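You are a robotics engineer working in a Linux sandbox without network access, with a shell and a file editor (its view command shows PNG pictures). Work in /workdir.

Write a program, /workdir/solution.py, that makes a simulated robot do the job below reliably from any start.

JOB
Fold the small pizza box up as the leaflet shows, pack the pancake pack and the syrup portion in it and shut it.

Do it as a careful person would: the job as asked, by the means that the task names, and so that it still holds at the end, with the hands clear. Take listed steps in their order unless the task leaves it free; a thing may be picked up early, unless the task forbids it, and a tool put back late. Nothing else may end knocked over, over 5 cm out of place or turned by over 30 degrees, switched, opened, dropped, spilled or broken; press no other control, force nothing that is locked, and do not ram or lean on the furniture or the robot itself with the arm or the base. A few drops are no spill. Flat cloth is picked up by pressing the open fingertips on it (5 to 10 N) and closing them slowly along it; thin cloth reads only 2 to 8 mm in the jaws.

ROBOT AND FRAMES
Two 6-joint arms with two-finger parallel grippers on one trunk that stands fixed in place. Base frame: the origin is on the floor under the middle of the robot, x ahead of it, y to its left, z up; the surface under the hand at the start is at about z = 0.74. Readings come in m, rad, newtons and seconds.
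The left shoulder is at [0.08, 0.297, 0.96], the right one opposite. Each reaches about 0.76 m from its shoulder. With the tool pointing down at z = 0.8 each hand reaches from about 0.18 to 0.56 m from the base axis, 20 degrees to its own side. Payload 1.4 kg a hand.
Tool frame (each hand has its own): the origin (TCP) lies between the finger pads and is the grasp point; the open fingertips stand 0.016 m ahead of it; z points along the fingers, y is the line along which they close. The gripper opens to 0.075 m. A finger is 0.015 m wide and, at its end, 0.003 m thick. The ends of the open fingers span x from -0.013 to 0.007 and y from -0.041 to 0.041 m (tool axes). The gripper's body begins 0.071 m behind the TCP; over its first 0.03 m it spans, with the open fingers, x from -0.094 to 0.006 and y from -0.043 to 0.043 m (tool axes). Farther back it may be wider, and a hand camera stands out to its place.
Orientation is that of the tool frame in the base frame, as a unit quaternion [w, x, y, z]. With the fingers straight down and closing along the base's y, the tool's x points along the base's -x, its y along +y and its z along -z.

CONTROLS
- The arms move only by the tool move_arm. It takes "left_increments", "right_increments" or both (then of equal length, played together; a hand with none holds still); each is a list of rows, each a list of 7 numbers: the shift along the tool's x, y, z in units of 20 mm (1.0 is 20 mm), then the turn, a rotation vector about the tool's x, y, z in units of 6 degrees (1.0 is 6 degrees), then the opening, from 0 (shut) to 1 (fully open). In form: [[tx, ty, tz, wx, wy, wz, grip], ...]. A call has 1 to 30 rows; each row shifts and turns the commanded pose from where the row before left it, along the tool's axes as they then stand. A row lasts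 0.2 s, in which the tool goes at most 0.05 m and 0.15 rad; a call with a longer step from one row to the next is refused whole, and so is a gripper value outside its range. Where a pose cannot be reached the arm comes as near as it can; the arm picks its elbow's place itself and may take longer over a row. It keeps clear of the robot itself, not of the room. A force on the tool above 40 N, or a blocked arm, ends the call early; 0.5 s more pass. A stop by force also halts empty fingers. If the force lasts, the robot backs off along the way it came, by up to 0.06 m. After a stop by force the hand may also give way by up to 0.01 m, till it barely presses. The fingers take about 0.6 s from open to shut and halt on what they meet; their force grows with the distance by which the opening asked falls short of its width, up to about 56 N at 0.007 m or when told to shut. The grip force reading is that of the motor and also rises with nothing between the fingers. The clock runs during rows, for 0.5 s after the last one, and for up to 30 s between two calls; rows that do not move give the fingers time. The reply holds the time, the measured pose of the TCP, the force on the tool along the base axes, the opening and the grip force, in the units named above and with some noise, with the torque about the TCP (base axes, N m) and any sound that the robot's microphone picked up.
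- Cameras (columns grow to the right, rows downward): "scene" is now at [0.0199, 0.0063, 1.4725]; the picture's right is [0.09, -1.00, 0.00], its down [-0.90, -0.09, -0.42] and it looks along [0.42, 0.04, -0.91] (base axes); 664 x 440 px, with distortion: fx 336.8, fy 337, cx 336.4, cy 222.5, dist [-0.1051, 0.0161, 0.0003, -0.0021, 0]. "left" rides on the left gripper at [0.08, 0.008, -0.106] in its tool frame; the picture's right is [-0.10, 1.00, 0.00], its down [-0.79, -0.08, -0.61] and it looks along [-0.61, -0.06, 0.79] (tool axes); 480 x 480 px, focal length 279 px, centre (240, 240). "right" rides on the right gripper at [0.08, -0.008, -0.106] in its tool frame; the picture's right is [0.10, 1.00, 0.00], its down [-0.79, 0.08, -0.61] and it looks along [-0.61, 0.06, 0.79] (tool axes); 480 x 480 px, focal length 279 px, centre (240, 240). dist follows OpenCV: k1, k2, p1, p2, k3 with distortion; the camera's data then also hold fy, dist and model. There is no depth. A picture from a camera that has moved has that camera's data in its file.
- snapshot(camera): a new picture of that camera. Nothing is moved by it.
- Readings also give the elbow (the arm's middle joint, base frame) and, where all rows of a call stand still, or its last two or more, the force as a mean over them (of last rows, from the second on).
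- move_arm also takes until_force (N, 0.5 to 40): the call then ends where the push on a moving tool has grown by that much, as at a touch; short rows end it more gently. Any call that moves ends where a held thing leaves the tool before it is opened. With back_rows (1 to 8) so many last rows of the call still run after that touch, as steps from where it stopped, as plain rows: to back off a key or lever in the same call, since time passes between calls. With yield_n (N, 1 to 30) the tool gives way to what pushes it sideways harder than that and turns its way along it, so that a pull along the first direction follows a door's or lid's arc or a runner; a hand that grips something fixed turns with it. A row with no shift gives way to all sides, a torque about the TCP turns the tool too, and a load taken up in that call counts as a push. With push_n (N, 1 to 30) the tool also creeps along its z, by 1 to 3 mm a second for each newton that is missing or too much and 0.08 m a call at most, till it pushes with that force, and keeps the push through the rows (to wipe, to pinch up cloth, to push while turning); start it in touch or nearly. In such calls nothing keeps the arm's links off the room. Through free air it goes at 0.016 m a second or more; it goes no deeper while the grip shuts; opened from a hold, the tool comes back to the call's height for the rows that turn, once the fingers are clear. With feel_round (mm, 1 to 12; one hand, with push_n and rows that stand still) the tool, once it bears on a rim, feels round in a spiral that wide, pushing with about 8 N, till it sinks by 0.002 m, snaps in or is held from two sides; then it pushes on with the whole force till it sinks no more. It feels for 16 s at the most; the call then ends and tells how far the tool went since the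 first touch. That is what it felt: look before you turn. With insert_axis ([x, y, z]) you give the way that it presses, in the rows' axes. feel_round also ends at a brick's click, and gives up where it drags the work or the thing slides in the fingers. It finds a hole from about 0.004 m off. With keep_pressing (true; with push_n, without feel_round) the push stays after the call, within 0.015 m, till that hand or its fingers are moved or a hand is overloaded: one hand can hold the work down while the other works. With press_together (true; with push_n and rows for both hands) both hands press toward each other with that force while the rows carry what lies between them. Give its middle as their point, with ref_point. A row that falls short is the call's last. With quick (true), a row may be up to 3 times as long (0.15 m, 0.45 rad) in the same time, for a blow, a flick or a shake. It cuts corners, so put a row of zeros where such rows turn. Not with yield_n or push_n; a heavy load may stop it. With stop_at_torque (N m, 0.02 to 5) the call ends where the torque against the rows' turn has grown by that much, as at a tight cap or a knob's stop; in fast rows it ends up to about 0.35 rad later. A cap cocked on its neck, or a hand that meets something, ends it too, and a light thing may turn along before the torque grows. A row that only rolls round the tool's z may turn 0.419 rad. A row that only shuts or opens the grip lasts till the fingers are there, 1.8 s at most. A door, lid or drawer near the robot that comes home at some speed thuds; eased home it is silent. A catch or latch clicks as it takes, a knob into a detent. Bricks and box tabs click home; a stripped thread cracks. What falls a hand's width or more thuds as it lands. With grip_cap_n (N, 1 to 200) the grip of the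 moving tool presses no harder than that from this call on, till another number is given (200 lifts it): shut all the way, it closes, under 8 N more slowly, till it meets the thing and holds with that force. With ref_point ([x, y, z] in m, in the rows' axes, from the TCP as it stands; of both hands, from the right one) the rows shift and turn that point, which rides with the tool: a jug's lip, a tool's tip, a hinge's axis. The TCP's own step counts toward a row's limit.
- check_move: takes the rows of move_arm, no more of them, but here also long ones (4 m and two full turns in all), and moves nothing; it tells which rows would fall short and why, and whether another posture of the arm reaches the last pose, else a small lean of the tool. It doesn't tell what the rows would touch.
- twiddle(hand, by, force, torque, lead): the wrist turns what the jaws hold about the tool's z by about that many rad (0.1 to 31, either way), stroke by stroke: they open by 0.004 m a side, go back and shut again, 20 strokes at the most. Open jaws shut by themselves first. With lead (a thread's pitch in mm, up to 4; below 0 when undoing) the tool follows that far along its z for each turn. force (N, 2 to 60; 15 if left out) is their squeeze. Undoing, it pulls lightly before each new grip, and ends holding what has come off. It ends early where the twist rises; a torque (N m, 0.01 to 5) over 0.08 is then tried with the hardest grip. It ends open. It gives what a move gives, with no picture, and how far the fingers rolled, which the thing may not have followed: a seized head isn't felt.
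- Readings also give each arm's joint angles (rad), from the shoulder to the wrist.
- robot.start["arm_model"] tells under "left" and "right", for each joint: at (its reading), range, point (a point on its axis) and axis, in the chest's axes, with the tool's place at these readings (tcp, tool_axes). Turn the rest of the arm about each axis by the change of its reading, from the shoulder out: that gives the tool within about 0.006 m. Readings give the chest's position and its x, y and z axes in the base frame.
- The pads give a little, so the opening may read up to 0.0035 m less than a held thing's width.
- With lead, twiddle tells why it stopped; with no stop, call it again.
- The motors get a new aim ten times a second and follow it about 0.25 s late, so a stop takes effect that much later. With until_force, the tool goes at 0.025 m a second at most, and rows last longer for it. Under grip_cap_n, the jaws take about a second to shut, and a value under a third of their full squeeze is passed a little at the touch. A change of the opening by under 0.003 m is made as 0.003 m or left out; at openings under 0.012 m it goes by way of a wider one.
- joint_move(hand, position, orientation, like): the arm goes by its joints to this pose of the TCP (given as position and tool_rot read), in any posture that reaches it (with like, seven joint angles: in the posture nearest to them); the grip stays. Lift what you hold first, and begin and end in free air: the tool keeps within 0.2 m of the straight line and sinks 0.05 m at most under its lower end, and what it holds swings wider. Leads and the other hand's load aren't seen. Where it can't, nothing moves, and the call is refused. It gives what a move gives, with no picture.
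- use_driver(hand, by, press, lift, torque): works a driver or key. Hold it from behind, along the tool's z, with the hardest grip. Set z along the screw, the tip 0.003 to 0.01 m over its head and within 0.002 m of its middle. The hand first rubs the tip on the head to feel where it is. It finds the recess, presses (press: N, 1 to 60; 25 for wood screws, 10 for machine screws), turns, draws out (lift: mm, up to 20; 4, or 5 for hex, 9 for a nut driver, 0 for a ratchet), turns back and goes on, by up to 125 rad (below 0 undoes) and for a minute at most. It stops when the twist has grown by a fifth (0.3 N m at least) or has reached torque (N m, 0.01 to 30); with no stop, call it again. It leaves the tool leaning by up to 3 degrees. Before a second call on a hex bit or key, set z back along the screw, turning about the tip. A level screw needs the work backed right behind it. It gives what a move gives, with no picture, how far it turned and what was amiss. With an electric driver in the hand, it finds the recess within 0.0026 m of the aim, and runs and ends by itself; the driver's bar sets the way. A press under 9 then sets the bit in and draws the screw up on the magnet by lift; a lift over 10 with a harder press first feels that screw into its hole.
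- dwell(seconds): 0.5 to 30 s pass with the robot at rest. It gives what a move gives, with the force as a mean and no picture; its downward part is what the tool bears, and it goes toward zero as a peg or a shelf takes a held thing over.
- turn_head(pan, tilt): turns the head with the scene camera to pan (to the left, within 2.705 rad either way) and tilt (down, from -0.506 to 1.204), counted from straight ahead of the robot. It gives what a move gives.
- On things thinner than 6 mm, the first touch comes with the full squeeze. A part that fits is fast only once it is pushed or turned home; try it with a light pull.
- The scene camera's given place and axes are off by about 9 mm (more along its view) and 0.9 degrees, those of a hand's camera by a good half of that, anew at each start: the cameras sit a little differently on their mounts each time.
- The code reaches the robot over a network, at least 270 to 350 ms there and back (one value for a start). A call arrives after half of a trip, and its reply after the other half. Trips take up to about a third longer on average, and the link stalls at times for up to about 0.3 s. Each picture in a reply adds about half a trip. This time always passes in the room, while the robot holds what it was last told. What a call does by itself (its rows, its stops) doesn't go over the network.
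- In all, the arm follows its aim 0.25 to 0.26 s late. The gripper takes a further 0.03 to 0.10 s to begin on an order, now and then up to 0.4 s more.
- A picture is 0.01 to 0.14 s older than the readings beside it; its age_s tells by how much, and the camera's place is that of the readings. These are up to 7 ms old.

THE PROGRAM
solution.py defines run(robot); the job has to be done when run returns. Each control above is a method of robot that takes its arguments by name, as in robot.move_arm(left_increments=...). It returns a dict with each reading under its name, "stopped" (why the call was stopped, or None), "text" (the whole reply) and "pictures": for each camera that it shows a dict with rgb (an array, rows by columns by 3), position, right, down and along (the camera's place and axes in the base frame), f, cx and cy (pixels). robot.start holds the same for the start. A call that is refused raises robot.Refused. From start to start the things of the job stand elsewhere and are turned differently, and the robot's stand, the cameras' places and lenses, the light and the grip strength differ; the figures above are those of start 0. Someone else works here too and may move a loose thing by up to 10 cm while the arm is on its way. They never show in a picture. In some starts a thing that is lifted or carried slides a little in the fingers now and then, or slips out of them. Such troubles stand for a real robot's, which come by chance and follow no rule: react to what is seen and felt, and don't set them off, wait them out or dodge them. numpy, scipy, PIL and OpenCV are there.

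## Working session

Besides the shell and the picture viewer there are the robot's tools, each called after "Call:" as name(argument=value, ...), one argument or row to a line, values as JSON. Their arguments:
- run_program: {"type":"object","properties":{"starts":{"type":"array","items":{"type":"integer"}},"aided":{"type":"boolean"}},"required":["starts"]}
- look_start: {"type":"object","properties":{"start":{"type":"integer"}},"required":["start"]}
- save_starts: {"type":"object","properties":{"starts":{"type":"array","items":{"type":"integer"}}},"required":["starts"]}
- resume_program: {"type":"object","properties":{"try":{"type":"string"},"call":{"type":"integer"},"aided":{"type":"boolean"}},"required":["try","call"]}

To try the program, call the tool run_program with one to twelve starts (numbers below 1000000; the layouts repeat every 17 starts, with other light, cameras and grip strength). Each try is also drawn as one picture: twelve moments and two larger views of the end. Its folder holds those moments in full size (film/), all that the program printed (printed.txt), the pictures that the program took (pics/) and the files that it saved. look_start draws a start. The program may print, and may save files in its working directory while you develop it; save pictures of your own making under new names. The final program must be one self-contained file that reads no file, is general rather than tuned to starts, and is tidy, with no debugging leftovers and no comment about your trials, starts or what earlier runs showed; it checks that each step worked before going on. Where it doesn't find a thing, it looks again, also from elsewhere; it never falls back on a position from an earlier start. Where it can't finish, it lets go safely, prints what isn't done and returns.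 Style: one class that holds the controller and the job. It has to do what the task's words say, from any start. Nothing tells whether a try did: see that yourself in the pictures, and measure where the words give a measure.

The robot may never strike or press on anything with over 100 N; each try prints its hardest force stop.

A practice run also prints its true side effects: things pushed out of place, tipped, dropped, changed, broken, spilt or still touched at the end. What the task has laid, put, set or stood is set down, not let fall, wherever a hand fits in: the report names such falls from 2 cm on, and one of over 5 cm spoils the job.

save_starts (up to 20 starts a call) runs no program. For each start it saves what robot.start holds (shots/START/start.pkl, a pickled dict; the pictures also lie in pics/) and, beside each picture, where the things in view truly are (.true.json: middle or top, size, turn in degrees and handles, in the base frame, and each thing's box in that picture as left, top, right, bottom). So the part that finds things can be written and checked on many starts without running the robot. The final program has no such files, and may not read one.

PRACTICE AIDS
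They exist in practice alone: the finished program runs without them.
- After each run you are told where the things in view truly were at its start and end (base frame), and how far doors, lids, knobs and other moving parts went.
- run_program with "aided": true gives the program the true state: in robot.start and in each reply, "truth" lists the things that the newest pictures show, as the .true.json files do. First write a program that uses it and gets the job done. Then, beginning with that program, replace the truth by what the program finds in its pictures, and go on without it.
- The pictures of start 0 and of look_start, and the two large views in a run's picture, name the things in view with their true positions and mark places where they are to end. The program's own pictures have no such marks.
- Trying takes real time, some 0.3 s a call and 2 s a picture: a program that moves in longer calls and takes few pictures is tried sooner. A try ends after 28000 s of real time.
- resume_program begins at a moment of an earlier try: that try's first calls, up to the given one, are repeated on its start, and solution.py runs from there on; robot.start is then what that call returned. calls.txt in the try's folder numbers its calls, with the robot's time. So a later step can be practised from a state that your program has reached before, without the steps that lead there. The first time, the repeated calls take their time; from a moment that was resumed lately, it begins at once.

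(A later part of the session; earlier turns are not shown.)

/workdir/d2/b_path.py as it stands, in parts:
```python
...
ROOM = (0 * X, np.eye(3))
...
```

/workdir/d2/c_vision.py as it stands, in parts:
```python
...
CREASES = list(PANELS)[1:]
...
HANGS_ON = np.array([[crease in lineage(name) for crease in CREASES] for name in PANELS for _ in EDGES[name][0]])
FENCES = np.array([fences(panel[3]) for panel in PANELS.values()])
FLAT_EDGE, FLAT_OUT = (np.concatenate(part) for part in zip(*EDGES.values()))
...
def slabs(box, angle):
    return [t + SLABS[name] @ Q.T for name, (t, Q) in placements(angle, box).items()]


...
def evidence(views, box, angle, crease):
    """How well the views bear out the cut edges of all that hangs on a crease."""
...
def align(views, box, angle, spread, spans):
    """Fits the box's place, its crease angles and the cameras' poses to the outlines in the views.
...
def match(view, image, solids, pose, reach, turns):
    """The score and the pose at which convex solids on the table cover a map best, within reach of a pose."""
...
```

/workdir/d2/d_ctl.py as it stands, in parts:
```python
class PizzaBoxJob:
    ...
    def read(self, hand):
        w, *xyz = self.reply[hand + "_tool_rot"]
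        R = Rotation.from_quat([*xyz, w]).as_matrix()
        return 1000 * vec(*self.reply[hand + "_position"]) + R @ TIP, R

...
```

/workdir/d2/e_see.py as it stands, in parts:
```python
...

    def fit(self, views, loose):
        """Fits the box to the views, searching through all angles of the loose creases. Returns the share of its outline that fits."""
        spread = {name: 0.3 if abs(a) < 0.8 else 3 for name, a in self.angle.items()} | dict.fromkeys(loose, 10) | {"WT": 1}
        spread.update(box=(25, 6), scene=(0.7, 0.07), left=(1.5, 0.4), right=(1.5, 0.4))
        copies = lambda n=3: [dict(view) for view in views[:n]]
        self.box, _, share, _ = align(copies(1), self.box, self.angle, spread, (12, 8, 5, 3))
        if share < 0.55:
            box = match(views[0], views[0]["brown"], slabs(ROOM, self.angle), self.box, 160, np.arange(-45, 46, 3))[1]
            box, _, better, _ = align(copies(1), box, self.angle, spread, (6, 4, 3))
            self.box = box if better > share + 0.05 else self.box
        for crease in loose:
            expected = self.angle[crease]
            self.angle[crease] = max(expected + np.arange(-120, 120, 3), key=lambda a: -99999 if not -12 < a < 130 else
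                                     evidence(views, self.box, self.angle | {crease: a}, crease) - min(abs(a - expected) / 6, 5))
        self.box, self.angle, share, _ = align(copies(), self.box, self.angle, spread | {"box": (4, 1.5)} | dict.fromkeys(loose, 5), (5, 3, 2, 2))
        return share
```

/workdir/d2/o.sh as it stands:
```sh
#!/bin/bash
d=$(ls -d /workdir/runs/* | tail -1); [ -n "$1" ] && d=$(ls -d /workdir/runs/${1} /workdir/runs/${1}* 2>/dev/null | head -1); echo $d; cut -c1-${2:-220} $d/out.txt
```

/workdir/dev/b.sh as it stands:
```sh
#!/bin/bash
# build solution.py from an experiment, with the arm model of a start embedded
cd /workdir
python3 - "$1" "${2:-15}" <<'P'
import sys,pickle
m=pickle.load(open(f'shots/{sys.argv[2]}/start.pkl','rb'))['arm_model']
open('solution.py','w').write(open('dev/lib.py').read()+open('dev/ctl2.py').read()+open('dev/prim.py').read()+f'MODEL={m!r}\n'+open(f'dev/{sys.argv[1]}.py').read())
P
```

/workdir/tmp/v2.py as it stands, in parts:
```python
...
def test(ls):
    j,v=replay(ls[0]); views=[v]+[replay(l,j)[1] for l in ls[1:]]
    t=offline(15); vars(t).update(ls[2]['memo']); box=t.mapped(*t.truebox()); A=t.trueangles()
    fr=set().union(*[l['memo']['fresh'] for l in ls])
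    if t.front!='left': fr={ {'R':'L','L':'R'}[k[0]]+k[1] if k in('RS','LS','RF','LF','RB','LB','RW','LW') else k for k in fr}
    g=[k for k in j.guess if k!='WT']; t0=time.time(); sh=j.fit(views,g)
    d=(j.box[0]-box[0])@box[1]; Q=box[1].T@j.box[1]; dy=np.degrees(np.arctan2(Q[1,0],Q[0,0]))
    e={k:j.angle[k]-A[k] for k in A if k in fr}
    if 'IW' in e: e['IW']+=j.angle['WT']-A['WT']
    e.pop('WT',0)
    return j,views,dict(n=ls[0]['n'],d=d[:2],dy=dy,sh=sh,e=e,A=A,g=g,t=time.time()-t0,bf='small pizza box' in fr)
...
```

```bash
cd /workdir; python3 - <<'E'
s=open('d2/e_see.py').read()
s=s[:s.index('    def fit(')]+'''    def fit(self, views, loose):
        """Fits the box to the views, searching through all angles of the loose creases. Returns the share of its outline that fits."""
        spread = {name: 0.3 if abs(a) < 0.8 else 3 for name, a in self.angle.items()} | dict.fromkeys(loose, 6) | {"WT": 1}
        spread.update(box=(25, 6), scene=(0.7, 0.07), left=(1.5, 0.4), right=(1.5, 0.4))
        copies, expected = lambda n=3: [dict(view) for view in views[:n]], dict(self.angle)
        box, angle, share, _ = align(copies(1), self.box, expected, spread, (12, 8, 5, 3))
        if share < 0.7:
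            found = match(views[0], views[0]["brown"], slabs(ROOM, expected), self.box, 160, np.arange(-45, 46, 3))[1]
            box, angle, share, _ = max((box, angle, share + 0.05, _), align(copies(1), found, expected, spread, (6, 4, 3)), key=lambda fit: fit[2])
        for _ in range(2):
            for crease in loose:
                tried = [a for a in angle[crease] + np.arange(-120, 120, 3) if LEAST.get(crease, -3) <= a <= MOST.get(crease, 95)] or [expected[crease]]
                angle[crease] = max(tried, key=lambda a: evidence(views, box, angle | {crease: a}, crease) - min(abs(a - expected[crease]) / 4, 7))
            box, angle, share, _ = align(copies(), box, angle, spread | {"box": (4, 1.5)}, (5, 3, 2, 2))
            if share > 0.93:
                break
        return share, box, angle

    def perceive(self, views, loose):
        best = self.fit(views, loose)
        if best[0] < 0.88:
            share, box, angle = self.fit(views, [name for name in CREASES if name != "WT"])
            best = (share, box, angle) if share > best[0] + 0.04 else best
        share, self.box, self.angle = best
        return share
'''
open('d2/e_see.py','w').write(s)
s=open('d2/c_vision.py').read()
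s=s.replace('''FENCES = ''','''LEAST, MOST = dict(LID=-20, FL=-20, IW=-20), dict(IW=115)  # how far creases are bent at rest, where not from -3 to 95
FENCES = ''',1)
open('d2/c_vision.py','w').write(s)
E
sed -i 's/sh=j.fit(views,g)/sh=j.perceive(views,g)/' tmp/v2.py; (python3 tmp/v2.py 107_start2 107_start3 107_start16 > tmp/o1 2>&1 & python3 tmp/v2.py 107_start11 107_start9 107_start1 2>&1 | head -40; wait; head -40 tmp/o1) | cut -c1-150
```

```text
107_start11 56 pos rms 0.8 yaw 0.24 share p5 0.96 t 0.4 RS0.9 LS0.8 RF1.1 LF1.5 RB0.9 LB0.6 FW1.1 WT0.0 IW0.5 BW0.0 LID0.0 RW0.0 LW0.0 FL0.0
   232 [1 1] 0.1 sh0.99  LF=76(85)
   287 [-1 0] 0.9 sh0.66 IW LF=89(76) RF=91(76) FW=92(50) IW=138(62)
   307 [0 0] 0.1 sh1.00  LF=74(86)
   337 [0 -1] 0.2 sh0.97  LF=74(86)
   357 [0 0] 0.2 sh0.97  LF=74(86)
107_start9 83 pos rms 2.9 yaw 0.35 share p5 0.89 t 0.5 RS0.6 LS2.3 RF0.5 LF0.4 RB0.7 LB0.5 FW1.0 WT0.0 IW0.7 BW1.1 LID1.3 RW0.6 LW0.4 FL1.3
   256 [1 1] -0.0 sh0.96  LF=77(85)
   264 [1 -1] -0.3 sh0.97 RS,LS,RF,LF,FW,IW IW=100(109)
   338 [-2 0] 0.1 sh0.87  FW=83(89) BW=35(26)
   366 [-1 -3] -0.5 sh0.94 
   371 [0 -3] -0.1 sh1.00 BW,LID
   375 [0 20] -0.5 sh0.68  RF=75(89) BW=83(76) RW=79(0) LW=7(0)
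   397 [0 0] 0.1 sh0.69  RF=81(89) IW=101(94)
   401 [-1 -3] -0.5 sh0.99 
   405 [-1 -4] -0.6 sh1.00 
   412 [-6 -1] 0.6 sh0.72 RW BW=21(28) LID=5(-6) RW=85(53) FL=6(-3)
   436 [-1 -3] 0.1 sh0.96 
107_start1 8 pos rms 0.7 yaw 0.25 share p5 0.84 t 1.1 RS3.4 LS0.0 RF0.0 LF0.0 RB0.0 LB0.0 FW0.0 WT0.0 IW0.0 BW0.0 LID0.0 RW0.0 LW0.0 FL0.0
107_start2 84 pos rms 1.8 yaw 0.36 share p5 0.90 t 0.4 RS0.8 LS2.2 RF0.9 LF0.5 RB0.8 LB0.8 FW0.8 WT0.0 IW1.0 BW1.3 LID1.4 RW0.6 LW0.4 FL0.2
   112 [2 0] 1.3 sh1.00 LS
   258 [0 1] 0.0 sh0.90  LS=81(89) LF=73(85)
   289 [-1 -1] 0.4 sh0.95 IW IW=86(93)
   344 [-3 1] 1.4 sh0.82  FW=81(89) BW=34(26)
   364 [0 2] -0.1 sh0.77  RF=82(89) IW=101(93)
   379 [-10 2] 0.1 sh0.85 RW LID=4(-5) RW=79(54)
107_start3 68 pos rms 1.2 yaw 0.27 share p5 0.93 t 0.4 RS0.5 LS1.6 RF0.7 LF0.5 RB0.7 LB0.8 FW0.8 WT0.0 IW1.0 BW3.6 LID4.0 RW0.0 LW0.0 FL1.2
   287 [0 1] -0.1 sh0.93  LF=75(85)
   295 [0 0] -0.2 sh0.96 RS,LS,RF,LF,FW,IW IW=103(109)
   373 [-2 0] -0.4 sh0.93  BW=33(26)
107_start16 58 pos rms 1.5 yaw 0.23 share p5 0.96 t 0.3 RS0.7 LS1.1 RF0.9 LF0.3 RB0.8 LB1.4 FW1.6 WT0.0 IW1.4 BW0.0 LID0.0 RW0.0 LW0.0 FL0.0
   63 [-4 0] 0.3 sh0.90 
   67 [1 0] 0.3 sh0.90  RS=7(16)
   72 [1 0] 0.1 sh0.99 RS RS=10(17)
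   82 [4 1] -0.2 sh1.00 RS
   266 [2 0] 0.1 sh0.99  LF=76(85)
```

```bash
cd /workdir; wc -l d2/*.py; ls runs | tail -15; cat d2/b.sh d2/x.sh d2/f.sh
```

```text
   138 d2/a_geom.py
    75 d2/b_path.py
    13 d2/blk.py
    48 d2/c_card.py
   277 d2/c_vision.py
   231 d2/c_ways.py
   185 d2/d_ctl.py
     3 d2/e1.py
    19 d2/e2.py
     5 d2/e3.py
   155 d2/e_see.py
   149 d2/f_plan.py
   390 d2/g_job.py
    13 d2/lg.py
    11 d2/m.py
    18 d2/ovl.py
    77 d2/y_dev.py
    22 d2/zoff.py
  1829 total
098_start15
099_start15
100_start15
101_start15
102_start15
103_start15
104_start15
105_start15
106_start15
107_start1
107_start11
107_start16
107_start2
107_start3
107_start9
#!/bin/bash
cd /workdir; cat d2/[a-y]_*.py d2/$1.py > solution.py; python3 -c "import ast;ast.parse(open('solution.py').read())"
#!/bin/bash
# x.sh eN run call : build an experiment that resumes there
cd /workdir; cat d2/[a-y]_*.py d2/$1.py > solution.py; echo "RES=('$2',$3)" >> solution.py; python3 -c "import ast;ast.parse(open('solution.py').read())"
#!/bin/bash
# newest log, with the given panels dropped: f.sh "RB|LB" [width] [run]
/workdir/d2/o.sh "$3" 400 | sed -E "s/ (${1:-zz})-?[0-9]+//g; s/ +/ /g" | cut -c1-${2:-170}
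```

```bash
cd /workdir; cat d2/a_geom.py d2/b_path.py d2/c_card.py d2/c_vision.py
```

```text
"""Folds a small pizza box, packs it and shuts it. Lengths are in mm, angles in degrees unless named rad."""
import collections
import itertools

import cv2
import numpy as np
from scipy.optimize import least_squares
from scipy.sparse import coo_matrix
from scipy.sparse.csgraph import dijkstra
from scipy.spatial import cKDTree
from scipy.spatial.transform import Rotation

X, Y, Z = np.eye(3)
TABLE = 740.0


def vec(*v):
    return np.array(v, float)


def unit(v):
    return v / (np.linalg.norm(v, axis=-1, keepdims=True) + 1e-12)


def expm(rad):
    return Rotation.from_rotvec(np.reshape(rad, (-1, 3))).as_matrix().reshape(*np.shape(rad), 3)


def logm(R):
    return Rotation.from_matrix(R).as_rotvec()


def turn(axis, deg):
    return expm(np.multiply.outer(np.radians(deg), axis))


def wrap(deg):
    return (deg + 180) % 360 - 180


def down(heading, pitch=0, roll=0):
    """Tool axes with the fingers down, leaning by pitch toward heading and by roll to its left."""
    return turn(Z, heading) @ turn(Y, -pitch) @ turn(X, roll) @ np.diag([-1.0, 1, -1])


def apply(R, v):
    return (R @ v[..., None])[..., 0]


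# ---- The arms. Joint angles are counted from: upper arm upright, forearm and tool straight ahead.
FOOT = {"left": vec(60, 300, 960), "right": vec(60, -300, 960)}
SHOULDER, UPPER, FORE, WRIST = vec(20, 0, 0), vec(0, 0, 264), vec(245, 0, 60), vec(74, 0, 0)
HAND = vec(44, 0, 182.3)  # from the wrist to between the fingertips, in tool axes
TIP = vec(0, 0, 16)  # from the TCP to the same place
TOOL_AHEAD = np.array([[0.0, 0, 1], [0, 1, 0], [-1, 0, 0]])
LIMITS = np.radians([[-145, -88, -88, -88, -88, -118], [145, 118, 85, 88, 88, 118]])
STIFFNESS = vec(80, 80, 80, 10, 10, 10) * 1000  # N mm per rad
# Spheres round the arm: link (upper arm, forearm, wrist, hand from the fingertips), centre, radius.
HULL = np.array([
    (0, 0, 0, 60, 45), (0, 0, 0, 160, 42), (0, 0, 0, 264, 50),
    (1, 32, 0, 54, 38), (1, 113, 0, 56, 40), (1, 173, 0, 60, 34), (1, 245, 0, 66, 46),
    (2, 34, 0, 10, 34), (2, 68, 0, 70, 34), (2, 74, 0, 0, 36),
    (3, -46, 0, -150, 35), (3, -48, 0, -112, 32), (3, -90, 30, -104, 18), (3, -90, -30, -104, 18),
    (3, -45, 32, -102, 15), (3, -45, -32, -102, 15), (3, -5, 32, -100, 13), (3, -5, -32, -100, 13),
    (3, 88, 0, -131, 25), (3, 40, 0, -142, 12), (3, -20, 0, -68, 20)], float)
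FINGERS = np.array([(0, 1, -6, 7), (-6, 4, -28, 11), (-14, 8, -52, 16), (-42, 16, -84, 12)], float)  # from the jaw's face
RADII = np.r_[HULL[:, 4], FINGERS[:, 3], FINGERS[:, 3]]


def forward(hand, q):
    """Places and axes of the four links, and the joints' points and axes, for joint angles q (rad)."""
    about = lambda axis, i: expm(q[..., i, None] * axis)
    trunk = about(Z, 0)
    upper = trunk @ about(Y, 1)
    fore = upper @ about(Y, 2)
    wrist = fore @ about(Y, 3)
    tool = wrist @ about(Z, 4) @ about(X, 5) @ TOOL_AHEAD
    p1 = FOOT[hand] + trunk @ SHOULDER
    p2 = p1 + upper @ UPPER
    p3 = p2 + fore @ FORE
    p4 = p3 + wrist @ WRIST
    links = [(p1, upper), (p2, fore), (p3, wrist), (p4 + tool @ HAND, tool)]
    points = np.stack([FOOT[hand] + 0 * p1, p1, p2, p3, p4, p4], -2)
    axes = np.stack([trunk[..., 2]] + [trunk[..., 1]] * 3 + [wrist[..., 2], tool[..., 2]], -2)
    return links, points, axes


def inverse(hand, p, R):
    """Joint angles (rad) for a fingertip pose, and how many mm the stretched arm has to spare."""
    w = p - R @ HAND - FOOT[hand]
    q1 = np.arctan2(w[..., 1], w[..., 0])
    M = expm(-q1[..., None] * Z) @ R @ TOOL_AHEAD.T
    pitch = np.arctan2(-M[..., 2, 0], M[..., 0, 0])
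    r = np.hypot(w[..., 0], w[..., 1]) - SHOULDER[0] - WRIST[0] * np.cos(pitch)
    z = w[..., 2] + WRIST[0] * np.sin(pitch)
    a, b, d = UPPER[2], np.linalg.norm(FORE), np.hypot(r, z)
    q2 = np.arctan2(r, z) - np.arccos(np.clip((a * a + d * d - b * b) / (2 * a * d), -1, 1))
    q3 = np.arccos(np.clip((d * d - a * a - b * b) / (2 * a * b), -1, 1)) - np.arctan2(FORE[0], FORE[2])
    q5, q6 = np.arcsin(np.clip(M[..., 1, 0], -1, 1)), np.arctan2(-M[..., 1, 2], M[..., 1, 1])
    return np.stack([q1, q2, q3, pitch - q2 - q3, q5, q6], -1), a + b - d


def wound_up(hand, q, wrench):
    """The joint angles to command so that the soft arm, held at q, bears on the work with this force and moment."""
    (*_, (tip, _)), points, axes = forward(hand, q)
    return q + (apply(np.cross(axes, tip[..., None, :] - points), wrench[..., :3]) + apply(axes, wrench[..., 3:])) / STIFFNESS


def hull(hand, p, R, width):
    """The centres of the spheres round the arm and its fingers."""
    links = forward(hand, inverse(hand, p, R)[0])[0][:3] + [(p, R)]
    balls = [links[int(s[0])][0] + links[int(s[0])][1] @ s[1:4] for s in HULL]
    balls += [p + R @ (s[:3] * (1, side, 1)) + R[..., 1] * side * np.asarray(width)[..., None] / 2 for side in (1, -1) for s in FINGERS]
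    return np.stack(balls, -2)


# An arm's flaws are the shifts of its foot, its joints' readings (rad) and its fingertips. Besides, it leans and sags.
USUAL_FLAWS = {hand: np.r_[2, -2 * side, -0.8, np.radians([0, -0.5, 0.55, 0, 0, 0]), 0, 0, 0] for hand, side in (("left", 1), ("right", -1))}
LEAN, SAG = turn(Y, -0.88), np.radians([0, 0.25, 0.05, 0.53, 0.64, 1.72]) / 1000


def sag(hand, q):
    (*_, (p, R)), points, axes = forward(hand, q)
    return SAG * (np.cross((p + R @ vec(-30, 0, -110))[..., None, :] - points, -9.81 * Z) * axes).sum(-1)


def true_pose(hand, flaws, p, R):
    """Where the fingertips truly are when they are read at this pose."""
    q = inverse(hand, p, R)[0]
    p, R = forward(hand, q + flaws[3:9] + sag(hand, q))[0][3]
    return FOOT[hand] + flaws[:3] + (p + R @ flaws[9:] - FOOT[hand]) @ LEAN.T, LEAN @ R


def motor_angles(hand, flaws, p, R):
    """The joint readings at which the fingertips truly have this pose, and the reach to spare."""
    R = LEAN.T @ R
    q, spare = inverse(hand, FOOT[hand] + (p - FOOT[hand] - flaws[:3]) @ LEAN - R @ flaws[9:], R)
    return q - flaws[3:9] - sag(hand, q), spare

def step(p=None, R=None, **more):
    """A waypoint: the point `at` of the tool goes to p (or by `by`), bearing on the work with F and M."""
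    return {k: v for k, v in dict(more, p=p, R=R).items() if v is not None}


def mirroring(axes):
    return vec(1, np.sign(np.linalg.det(axes)), 1)


def sample(start, steps, frame):
    """Rows (fingertip place, axes, wrench, opening) in the room for waypoints in a frame, which may be a mirrored one."""
    origin, axes = frame
    p, R, wrench, width = start
    rows, mirror = [], mirroring(axes)
    for s in steps:
        at = mirror * s.get("at", 0)
        R1 = axes @ s["R"] * mirror if "R" in s else R
        a = p + R @ at
        b = origin + axes @ s["p"] if "p" in s else a + axes @ s.get("by", 0 * X)
        force = axes @ s.get("F", 0 * X)
        wrench1 = np.r_[force, np.cross(R1 @ at, force) + mirror[1] * axes @ s.get("M", 0 * X)]
        width, spin = s.get("width", width), logm(R.T @ R1)
        n = s.get("rows") or int(np.ceil(max(1, np.linalg.norm(b - a) / s.get("speed", 40), np.linalg.norm(spin) / 0.12,
                                             np.linalg.norm(force - wrench[:3]) / 4)))
        share = np.arange(1, n + 1)[:, None] / n
        for u, Q in zip(share, R @ expm(share * spin)):
            rows.append((a + (b - a) * u - Q @ at, Q, wrench + (wrench1 - wrench) * u, width))
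        p, R, wrench, width = rows[-1]
    return rows


def columns(rows, n, which=range(4)):
    """Rows as arrays, the last one repeated till there are n."""
    return [np.array([row[i] for row in rows + rows[-1:] * (n - len(rows))]) for i in which]


def extremes(rows, n=9):
    """The few rows that differ most from each other."""
    marks = np.array([np.r_[p, 200 * R[:, 2], 100 * R[:, 1], 5 * wrench[:3]] for p, R, wrench, _ in rows])
    chosen, gaps = [], np.linalg.norm(marks - marks.mean(0), axis=1)
    for _ in range(min(n, len(rows))):
        chosen.append(gaps.argmax())
        gaps = np.linalg.norm(marks[:, None] - marks[chosen], axis=2).min(1)
    return [rows[i] for i in chosen]


def hinge(out, angle):
    """Direction along a panel that has risen by angle from pointing `out`, and its upper face's normal."""
    c, s = np.cos(np.radians(angle)), np.sin(np.radians(angle))
    return out * c + Z * s, Z * c - out * s


ROOM = (0 * X, np.eye(3))
HANDS = ("left", "right")
OPEN = 75.0
TRAY_GRIP, SOFT_GRIP = 20, 5  # newtons


# A manoeuvre: the hand that does it, a function that gives the parts of its path, that function's choices of arguments,
# and how many of the parts are done while the other hand holds the box (None for all).
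Way = collections.namedtuple("Way", "hand make options held", defaults=[None])


def product(*choices):
    return list(itertools.product(*choices))


class Mishap(Exception):
    """A step went wrong and may be tried again."""


class Unfinished(Exception):
    """The job cannot go on."""


# ---- The blank. Its frame has x toward the right side, y toward the lid and z up from the table.
def mirrored(points):
    return [(-x, y) for x, y in reversed(points)]


def symmetric(points):
    return points + mirrored(points)


SIDE = [(81.5, -83.2), (132.1, -83.2), (132.1, 83.2), (81.5, 83.2)]
BACK_EAR = [(84.5, 83.2), (130.2, 83.2), (130.2, 123), (120, 142), (84.5, 142)]
FRONT_EAR = [(x, -y) for x, y in reversed(BACK_EAR)]
WING = [(77.2, 144), (88, 147.5), (98, 155), (109, 170), (119.5, 192), (119.5, 277), (77.2, 293)]
# For each panel: the one it hangs on, a point of its crease, the way it points when flat, and its outline.
PANELS = {
    "floor": (None, None, None, symmetric([(81.5, -86.5), (81.5, 86.5)])),
    "RS": ("floor", (81.5, 0), X, SIDE), "LS": ("floor", (-81.5, 0), -X, mirrored(SIDE)),
    "RF": ("RS", (0, -83.2), -Y, FRONT_EAR), "LF": ("LS", (0, -83.2), -Y, mirrored(FRONT_EAR)),
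    "RB": ("RS", (0, 83.2), Y, BACK_EAR), "LB": ("LS", (0, 83.2), Y, mirrored(BACK_EAR)),
    "FW": ("floor", (0, -86.5), -Y, symmetric([(82.5, -137.5), (82.5, -86.5)])),
    "WT": ("FW", (0, -137.5), -Y, symmetric([(78.5, -144.4), (78.5, -137.5)])),
    "IW": ("WT", (0, -144.4), -Y, symmetric([(27, -192.4), (28, -195.4), (60, -195.4), (61.5, -192.4), (75.5, -192.4), (78.5, -144.4)])),
    "BW": ("floor", (0, 86.5), Y, symmetric([(81.5, 86.5), (81.5, 137.6)])),
    "LID": ("BW", (0, 137.6), Y, symmetric([(77.2, 137.6), (77.2, 300.7)])),
    "RW": ("LID", (77.2, 0), X, WING), "LW": ("LID", (-77.2, 0), -X, mirrored(WING)),
    "FL": ("LID", (0, 300.7), Y, symmetric([(71, 300.7), (60, 343)]))}


def placements(angle, box):
    """Where each panel's flat coordinates go, as a shift and a rotation, for these crease angles."""
    placed = {"floor": box}
    for name, (parent, point, out, _) in PANELS.items():
        if parent:
            (t, R), p, Q = placed[parent], vec(*point, 1.5), turn(np.cross(out, Z), angle[name])
            placed[name] = t + R @ (p - Q @ p), R @ Q
    return placed


def scatter(outline, gap=14):
    """Points all over a convex outline."""
    corners = np.c_[outline, np.full(len(outline), 1.5)]
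    rim = np.concatenate([np.linspace(a, b, 2 + int(np.linalg.norm(b - a) / gap))[:-1] for a, b in zip(corners, np.roll(corners, -1, 0))])
    grid = np.mgrid[-140:140:2 * gap, -200:350:2 * gap, 1.5:2].reshape(3, -1).T
    return np.r_[rim, [p for p in grid if cv2.pointPolygonTest(np.float32(outline), p[:2], False) > 0] or rim[:1]]


CARD = {name: scatter(panel[3]) for name, panel in PANELS.items()}


# ---- Pictures. A view is a picture's lens and colour maps with the camera's true place p and axes R.
def given_pose(picture):
    u, _, v = np.linalg.svd(np.c_[picture["right"], picture["down"], picture["along"]])
    return 1000 * vec(*picture["position"]), u @ v


def project(view, points):
    """Pixels of points in the room; far outside the picture for those that the camera can't see."""
    x, y, z = np.moveaxis((points - view["p"]) @ view["R"], -1, 0)
    x, y = x / np.maximum(z, 15), y / np.maximum(z, 15)
    k1, k2, p1, p2, k3 = view.get("dist", [0] * 5)
    r = np.minimum(x * x + y * y, 2.5)
    d = 1 + r * (k1 + r * (k2 + r * k3))
    u = view["f"] * (x * d + 2 * p1 * x * y + p2 * (r + 2 * x * x)) + view["cx"] - 0.5
    v = view.get("fy", view["f"]) * (y * d + p1 * (r + 2 * y * y) + 2 * p2 * x * y) + view["cy"] - 0.5
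    return np.where((z > 15)[..., None], np.stack([u, v], -1), -1e4)


def pick(image, pixels, outside=np.nan):
    flat = np.float32(pixels).reshape(-1, pixels.shape[-2], 2)
    values = [cv2.remap(np.float32(image), part, None, cv2.INTER_LINEAR, borderValue=outside) for part in np.array_split(flat, 1 + len(flat) // 30000)]
    return np.concatenate(values).reshape(pixels.shape[:-1])


def paint(view, solids):
    """The pixels covered by convex solids, each given by points on it."""
    mask = np.zeros(view["rgb"].shape[:2], np.uint8)
    for points in solids:
        pixels = project(view, points)
        pixels = pixels[np.abs(pixels).max(1) < 5e3]
        if len(pixels) > 2:
            cv2.fillConvexPoly(mask, cv2.convexHull(np.int32(8 * pixels + 0.5)), 1, shift=3)
    return mask


def develop(view, hidden):
    """Adds the maps: log brightness, warmth of colour, brown (1) against grey (-1) with 0 for unknown, and contrast."""
    rgb = cv2.GaussianBlur(np.float32(view["rgb"]), (0, 0), 0.7)
    light, tint = np.log(rgb.mean(2) + 4), (rgb[..., 0] - rgb[..., 2]) / (rgb.sum(2) + 30)
    grey = (tint < 0.1) & (light > np.percentile(light, 40)) & (hidden == 0)
    cast, level = (np.median(tint[grey]), np.median(light[grey])) if grey.any() else (0, light.mean())
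    brown = np.clip((tint - cast - 0.095) / 0.04, -1, 1)
    dark = cv2.morphologyEx(np.uint8((light < level - 0.75) & (brown < 0)), cv2.MORPH_OPEN, np.ones((4, 4)))
    unknown = cv2.dilate(dark, np.ones((5, 5))) | hidden
    contrast = np.log(cv2.GaussianBlur(sum(part ** 2 for part in np.gradient(light)), (0, 0), 0.8 if view["name"] == "scene" else 1.8) + 1e-6) / 2
    contrast -= np.percentile(contrast[(brown > 0) | grey & (tint > cast)], 60)
    view.update(light=light, tint=np.where(unknown, np.nan, tint - cast), brown=np.where(unknown, 0, brown), hidden=hidden,
                contrast=np.where(cv2.dilate(unknown, np.ones((3, 3))), np.nan, contrast))
    return view


BALL = unit(np.array(list(itertools.product((-1, 0, 1), repeat=3)), float))
CUBE = np.array(list(itertools.product((-1, 1), repeat=3)), float)
FINGER = np.array([(x, y, z) for z, xs, ys in ((1, (-9, 7), (-1.5, 5)), (-85, (-60, 9), (-1.5, 32))) for x in xs for y in ys], float)
PALM = vec(-42, 0, -104) + CUBE * (50, 50, 17)
FINGERTIP = vec(5.3, 1.6, -0.5)  # the corner that a hand's camera sees uppermost, from the jaw's face


def edging(outline, gap=6):
    """Points along an outline, in the middle of the card's thickness, and the outward direction at each."""
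    corners, points = np.c_[outline, np.full(len(outline), 1.5)], []
    for a, b in zip(corners, np.roll(corners, -1, 0)):
        n = int(np.linalg.norm(b - a) / gap)
        points += [(a + (b - a) * (i + 0.5) / n, unit(np.cross(b - a, Z))) for i in range(n)]
    return np.array(points).swapaxes(0, 1)


def fences(outline):
    """Eight lines (a, b, c) round an outline, with a x + b y + c below zero inside."""
    corners = cv2.convexHull(np.float32(outline))[:, 0]
    out = unit(np.roll(corners, -1, 0) - corners)[:, ::-1] * (1, -1)
    return np.resize(np.c_[out, -(out * corners).sum(1)], (8, 3))


def lineage(name):
    return [name] + lineage(PANELS[name][0]) if PANELS[name][0] else []


CREASES = list(PANELS)[1:]
EDGES = {name: edging(panel[3]) for name, panel in PANELS.items()}
SLABS = {name: np.array([p + z * Z for p in np.r_[EDGES[name][0][::4], np.c_[panel[3], np.full(len(panel[3]), 1.5)]] for z in (-1.5, 1.5)])
         for name, panel in PANELS.items()}
HANGS_ON = np.array([[crease in lineage(name) for crease in CREASES] for name in PANELS for _ in EDGES[name][0]])
LEAST, MOST = dict(LID=-20, FL=-20, IW=-20), dict(IW=115)  # how far creases are bent at rest, where not from -3 to 95
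FENCES = np.array([fences(panel[3]) for panel in PANELS.values()])
FLAT_EDGE, FLAT_OUT = (np.concatenate(part) for part in zip(*EDGES.values()))


def free_edges(gap):
    """Which points of the panels' edges have no card this far beside them in the flat blank."""
    return (FENCES @ ((FLAT_EDGE + gap * FLAT_OUT) * (1, 1, 0) + Z).T).max(1).min(0) > 0


CUT = free_edges(0.8)


def slabs(box, angle):
    return [t + SLABS[name] @ Q.T for name, (t, Q) in placements(angle, box).items()]


def rim(placed):
    """The points along the panels' edges in the room, the outward directions there, and the panels' normals."""
    return [np.concatenate(part) for part in zip(*[
        (t + EDGES[name][0] @ Q.T, EDGES[name][1] @ Q.T, np.tile(Q[:, 2], (len(EDGES[name][0]), 1))) for name, (t, Q) in placed.items()])]


def unhidden(view, placed, points):
    """Which of the points no panel hides from the camera."""
    shifts, axes = map(np.array, zip(*placed.values()))
    eye, local = ((p - shifts[:, None]) @ axes - 1.5 * Z for p in (view["p"], points))
    share = eye[..., 2:] / (eye[..., 2:] - local[..., 2:] + 1e-9)
    hit = eye + share * (local - eye)
    between = (share[..., 0] > 0) & ((1 - share[..., 0]) * np.linalg.norm(local - eye, axis=-1) > 5)
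    return ~(between & (((hit + Z) @ FENCES.swapaxes(1, 2)).max(-1) < 0)).any(0)


def outline_gaps(view, box, angle, span):
    """How many pixels farther out than expected the card's edges lie in the picture.

    On the outline this goes by where the brown ends, and in front of other card by the contrast of the cut edge.
    Returns the points, the outward directions in the picture, the gaps, which points should show on the outline,
    and a weight for each.
    """
    placed = placements(angle, box)
    middle, out, normal = rim(placed)
    sight = view["p"] - middle
    points = middle - normal * np.sign((sight * out).sum(1) * (sight * normal).sum(1))[:, None]
    pixels = project(view, points)
    across = unit(project(view, points + np.cross(normal, out)) - pixels)[:, ::-1] * (1, -1)
    across *= np.sign(((project(view, points + out) - pixels) * across).sum(1))[:, None]
    covered = pick(paint(view, slabs(box, angle)), pixels[:, None] + across[:, None] * vec(2.5, 4.5)[:, None], 1).max(1) > 0.3
    offsets = np.arange(-span - 2, span + 2.01, 0.5)
    line = across[:, None] * offsets[:, None]
    tint, contrast = pick(view["tint"], pixels[:, None] + line), pick(view["contrast"], project(view, middle)[:, None] + line)
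    profile = np.nan_to_num(np.where(covered[:, None], 0.03 * contrast[:, 2:-2], tint[:, :-4] - tint[:, 4:]))
    offsets = offsets[2:-2]
    peak = (profile * (1 - 0.3 * np.abs(offsets) / span)).argmax(1)
    height = profile[np.arange(len(profile)), peak]
    share = np.maximum(profile - height[:, None] * np.where(covered, 0.8, 0.5)[:, None], 0) * (np.abs(offsets - offsets[peak, None]) < 2.1)
    known = np.isfinite(tint[:, len(offsets) // 2 - 2:][:, :9]).all(1)
    weight = known * (height > 0.03) * np.where(covered, 0.3 * (CUT & unhidden(view, placed, middle)), 1)
    return np.where(covered[:, None], middle, points), across, share @ offsets / (share.sum(1) + 1e-9), known & ~covered, weight


def evidence(views, box, angle, crease):
    """How well the views bear out the cut edges of all that hangs on a crease."""
    placed, mine = placements(angle, box), HANGS_ON[:, CREASES.index(crease)]
    points, out, _ = (part[mine] for part in rim(placed))
    score = 0
    for view in views:
        contrast = np.nan_to_num(np.clip(pick(view["contrast"], project(view, points[None]))[0] - 0.9, -0.6, 1))
        grey = np.minimum(pick(view["brown"], project(view, (points - 4 * out)[None]), 0)[0], 0)
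        score += contrast @ (CUT[mine] & unhidden(view, placed, points)) + 2 * grey.sum()
    return score


def align(views, box, angle, spread, spans):
    """Fits the box's place, its crease angles and the cameras' poses to the outlines in the views.

    `spread` holds how far each may be off: under "box" and under a camera's name (mm, degrees), under a crease's
    name in degrees. Returns the box, the angles, the share of the outline that fits, and the fit's information.
    """
    sigma = [np.r_[[spread.get("box", (0, 0))[0]] * 2, np.radians([spread.get("box", (0, 0))[1]] + [spread.get(c, 0) for c in CREASES])]]
    sigma += [np.r_[[spread[v["name"]][0]] * 3, [np.radians(spread[v["name"]][1])] * 3, 0.4] for v in views]
    sigma, angle = np.concatenate(sigma) + 1e-6, dict(angle)
    moved, n = np.zeros(len(sigma)), 3 + len(CREASES)
    for span in spans:
        placed, rows, gaps, trust, seen = placements(angle, box), [], [], [], 0
        for i, view in enumerate(views):
            size = 1 if view["name"] == "scene" or len(views) == 1 else 2
            points, across, gap, visible, weight = outline_gaps(view, box, angle, span * size)
            found = weight > 0
            points, across, local = points[found], across[found], (points[found] - view["p"]) @ view["R"]
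            pull = view["f"] / local[:, 2:] * np.c_[across, -(across * local[:, :2]).sum(1) / local[:, 2]] @ view["R"].T
            J = np.zeros((len(points), len(sigma)))
            J[:, :3] = np.c_[pull[:, :2], np.cross(points - box[0], pull)[:, 2]]
            for j, crease in enumerate(CREASES):
                (t, Q), (_, point, out, _) = placed[crease], PANELS[crease]
                J[:, 3 + j] = np.cross(points - t - Q @ vec(*point, 1.5), pull) @ np.cross(Q @ out, Q[:, 2]) * HANGS_ON[found, j]
            J[:, n + 7 * i:n + 7 * i + 7] = np.c_[-pull, -np.cross(points - view["p"], pull), visible[found]]
            rows.append(J / size)
            gaps.append((gap - visible * moved[n + 7 * i + 6])[found] / size)
            trust.append(weight[found])
            seen += visible.sum()
        J, gap, trust, change, scale = np.concatenate(rows), np.concatenate(gaps), np.concatenate(trust), 0 * moved, max(0.6, span / 5)
        for wide in (3, 1.5, 1, 1):
            weight = 0.25 * trust / (scale ** 2 + ((gap - J @ change) / wide) ** 2)
            information = J.T @ (J * weight[:, None])
            change = np.linalg.solve(information + np.diag(sigma ** -2), J.T @ (weight * gap) - moved / sigma ** 2)
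        moved += change
        box = box[0] + vec(*change[:2], 0), expm(change[2] * Z) @ box[1]
        angle.update({c: angle[c] + np.degrees(d) for c, d in zip(CREASES, change[3:])})
        for view, d in zip(views, change[n:].reshape(-1, 7)):
            view.update(p=view["p"] + d[:3], R=expm(d[3:6]) @ view["R"])
    return box, angle, (np.abs(gap - J @ change)[trust == 1] < 1.5).sum() / max(seen, 40), information


def swivel(view, box):
    """Turns a roughly known camera till the flat blank is brown just inside its outline and grey just outside."""
    local = (box[0] + np.stack([FLAT_EDGE - 9 * FLAT_OUT, FLAT_EDGE + 9 * FLAT_OUT])[:, free_edges(9)] @ box[1].T - view["p"]) @ view["R"]
    turns = expm(np.radians(list(itertools.product(np.arange(-13.5, 14, 1.5), np.arange(-13.5, 14, 1.5), np.arange(-9, 10, 3)))))
    inner, outer = (pick(view["brown"], project(dict(view, p=0, R=np.eye(3)), ring @ turns), 0) for ring in local)
    view["R"] = view["R"] @ turns[(inner - outer).sum(1).argmax()]


def fingertip(light, guess):
    """The pixel of a dark finger's tip."""
    u, v = np.int32(guess) - 32
    patch = cv2.resize(np.exp(light[v:v + 64, u:u + 64]), None, fx=4, fy=4, interpolation=cv2.INTER_CUBIC)
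    _, labels, stats, _ = cv2.connectedComponentsWithStats(np.uint8(patch < (np.percentile(patch, 2) + np.median(patch)) / 2))
    rows, columns = np.nonzero(labels == 1 + stats[1:, cv2.CC_STAT_AREA].argmax())
    top = rows < rows.min() + 12
    return vec(u, v) + (vec(columns[top].mean(), rows[top].mean()) + 0.5) / 4 - 0.5


PITCH = 4.0
PLAN = np.mgrid[0:900:PITCH, -720:720:PITCH, TABLE:TABLE + 1][..., 0].transpose(1, 2, 0)


def match(view, image, solids, pose, reach, turns):
    """The score and the pose at which convex solids on the table cover a map best, within reach of a pose."""
    plan, best = pick(image, project(view, PLAN), 0), (-9, pose)
    allowed = np.linalg.norm(PLAN - pose[0], axis=-1) < reach
    for axes in turn(Z, turns) @ pose[1]:
        rays = [pose[0] + solid @ axes.T - view["p"] for solid in solids]
        shadows = [(view["p"] - pose[0] + ray * (TABLE - view["p"][2]) / np.minimum(ray[:, 2:], -60))[:, 1::-1] / PITCH for ray in rays]
        half = min(200, int(max(np.abs(part).max() for part in shadows)) + 6)
        shape = np.zeros((2 * half + 1,) * 2, np.uint8)
        for part in shadows:
            cv2.fillConvexPoly(shape, cv2.convexHull(np.int32(8 * (part + half) + 0.5)), 1, shift=3)
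        rim = cv2.dilate(shape, np.ones((7, 7))) - shape
        score = np.where(allowed, cv2.filter2D(plan, -1, np.float32(shape / shape.sum() - rim / rim.sum()) / 2, borderType=cv2.BORDER_CONSTANT), -9)
        if score.max() > best[0]:
            best = score.max(), (PLAN.reshape(-1, 3)[score.argmax()], axes)
    return best


def find_edge(view):
    """A point of the table's near edge and the direction from there across the table."""
    reach, heading = (a.ravel() for a in np.meshgrid(np.arange(130, 420, 4.0), np.arange(-30, 30.1, 1)))
    axes = turn(Z, heading)
    light = np.where(view["hidden"], np.nan, view["light"])
    line = lambda ahead: pick(light, project(view, (reach[:, None] * X + TABLE * Z + ahead * axes[..., 0])[:, None]
                                             + np.linspace(-360, 360, 40)[:, None] * axes[:, None, :, 1]))
    best = np.nan_to_num(np.clip(line(7) - line(-7), -0.5, 0.5)).sum(1).argmax()
    return vec(reach[best], 0, TABLE), axes[best, :, 0]


def find_leaflet(view):
    """The middle, the axes and the half sizes of the leaflet, a light sheet with brown drawings that leans back."""
    half, length, lean = 210, 297, turn(Y, 27)
    light = np.where(view["hidden"] | (view["brown"] > 0.5), np.nan, view["light"])
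    rim = [(y * Y, lean @ Z, -X) for y in np.linspace(-half, half, 16)[1:-1]]
    rim += [(side * half * Y + s * lean @ Z, -side * Y, side * Y) for side in (1, -1) for s in np.linspace(10, 200, 8)]
    inner, outer = np.array([(p + 7 * a, p + 7 * b) for p, a, b in rim]).swapaxes(0, 1)
    face = np.array([y * Y + s * lean @ Z for y in np.linspace(-170, 170, 6) for s in (45, 125, 200)])
    drawings = cv2.blur(np.float32(view["brown"] > 0), (25, 25))
    best = vec(660, 50, 0)
    for reach, gap in ((vec(240, 300, 36), vec(8, 15, 3)), (vec(10, 20, 4), vec(2, 4, 1))):
        poses = best + np.array(list(itertools.product(*[np.arange(-r, r + 0.1, g) for r, g in zip(reach, gap)])))
        axes = turn(Z, poses[:, 2])
        at = lambda image, points: pick(image, project(view, (poses * (1, 1, 0) + TABLE * Z)[:, None] + points @ axes.swapaxes(1, 2)))
        score = np.nan_to_num(np.clip(at(light, inner) - at(light, outer), -0.2, 0.2)).mean(1) / 0.2
        score += np.nan_to_num(np.minimum(at(drawings, face), 0.1)).mean(1) * 5
        best = poses[score.argmax()]
    axes = turn(Z, best[2]) @ lean
    return vec(*best[:2], TABLE) + axes @ vec(15, 0, length / 2), axes, vec(15, half, length / 2)


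# The things to pack: their sizes, and points on their skins.
SIZES = {"pancake pack": vec(115, 52, 22), "syrup portion": vec(48, 48, 18)}
SKINS = {"pancake pack": (CUBE + Z) * (56, 25, 10),
         "syrup portion": np.concatenate([turn(Z, np.arange(0, 360, 30)) @ point for point in (vec(24, 0, 18), vec(20, 0, 0))])}
# Their places in the box, and the headings of the hand that sets them there.
BERTHS = {"pancake pack": (vec(-28, 6, 0), (90, -90)), "syrup portion": (vec(38, 6, 0), (180, 0))}
```

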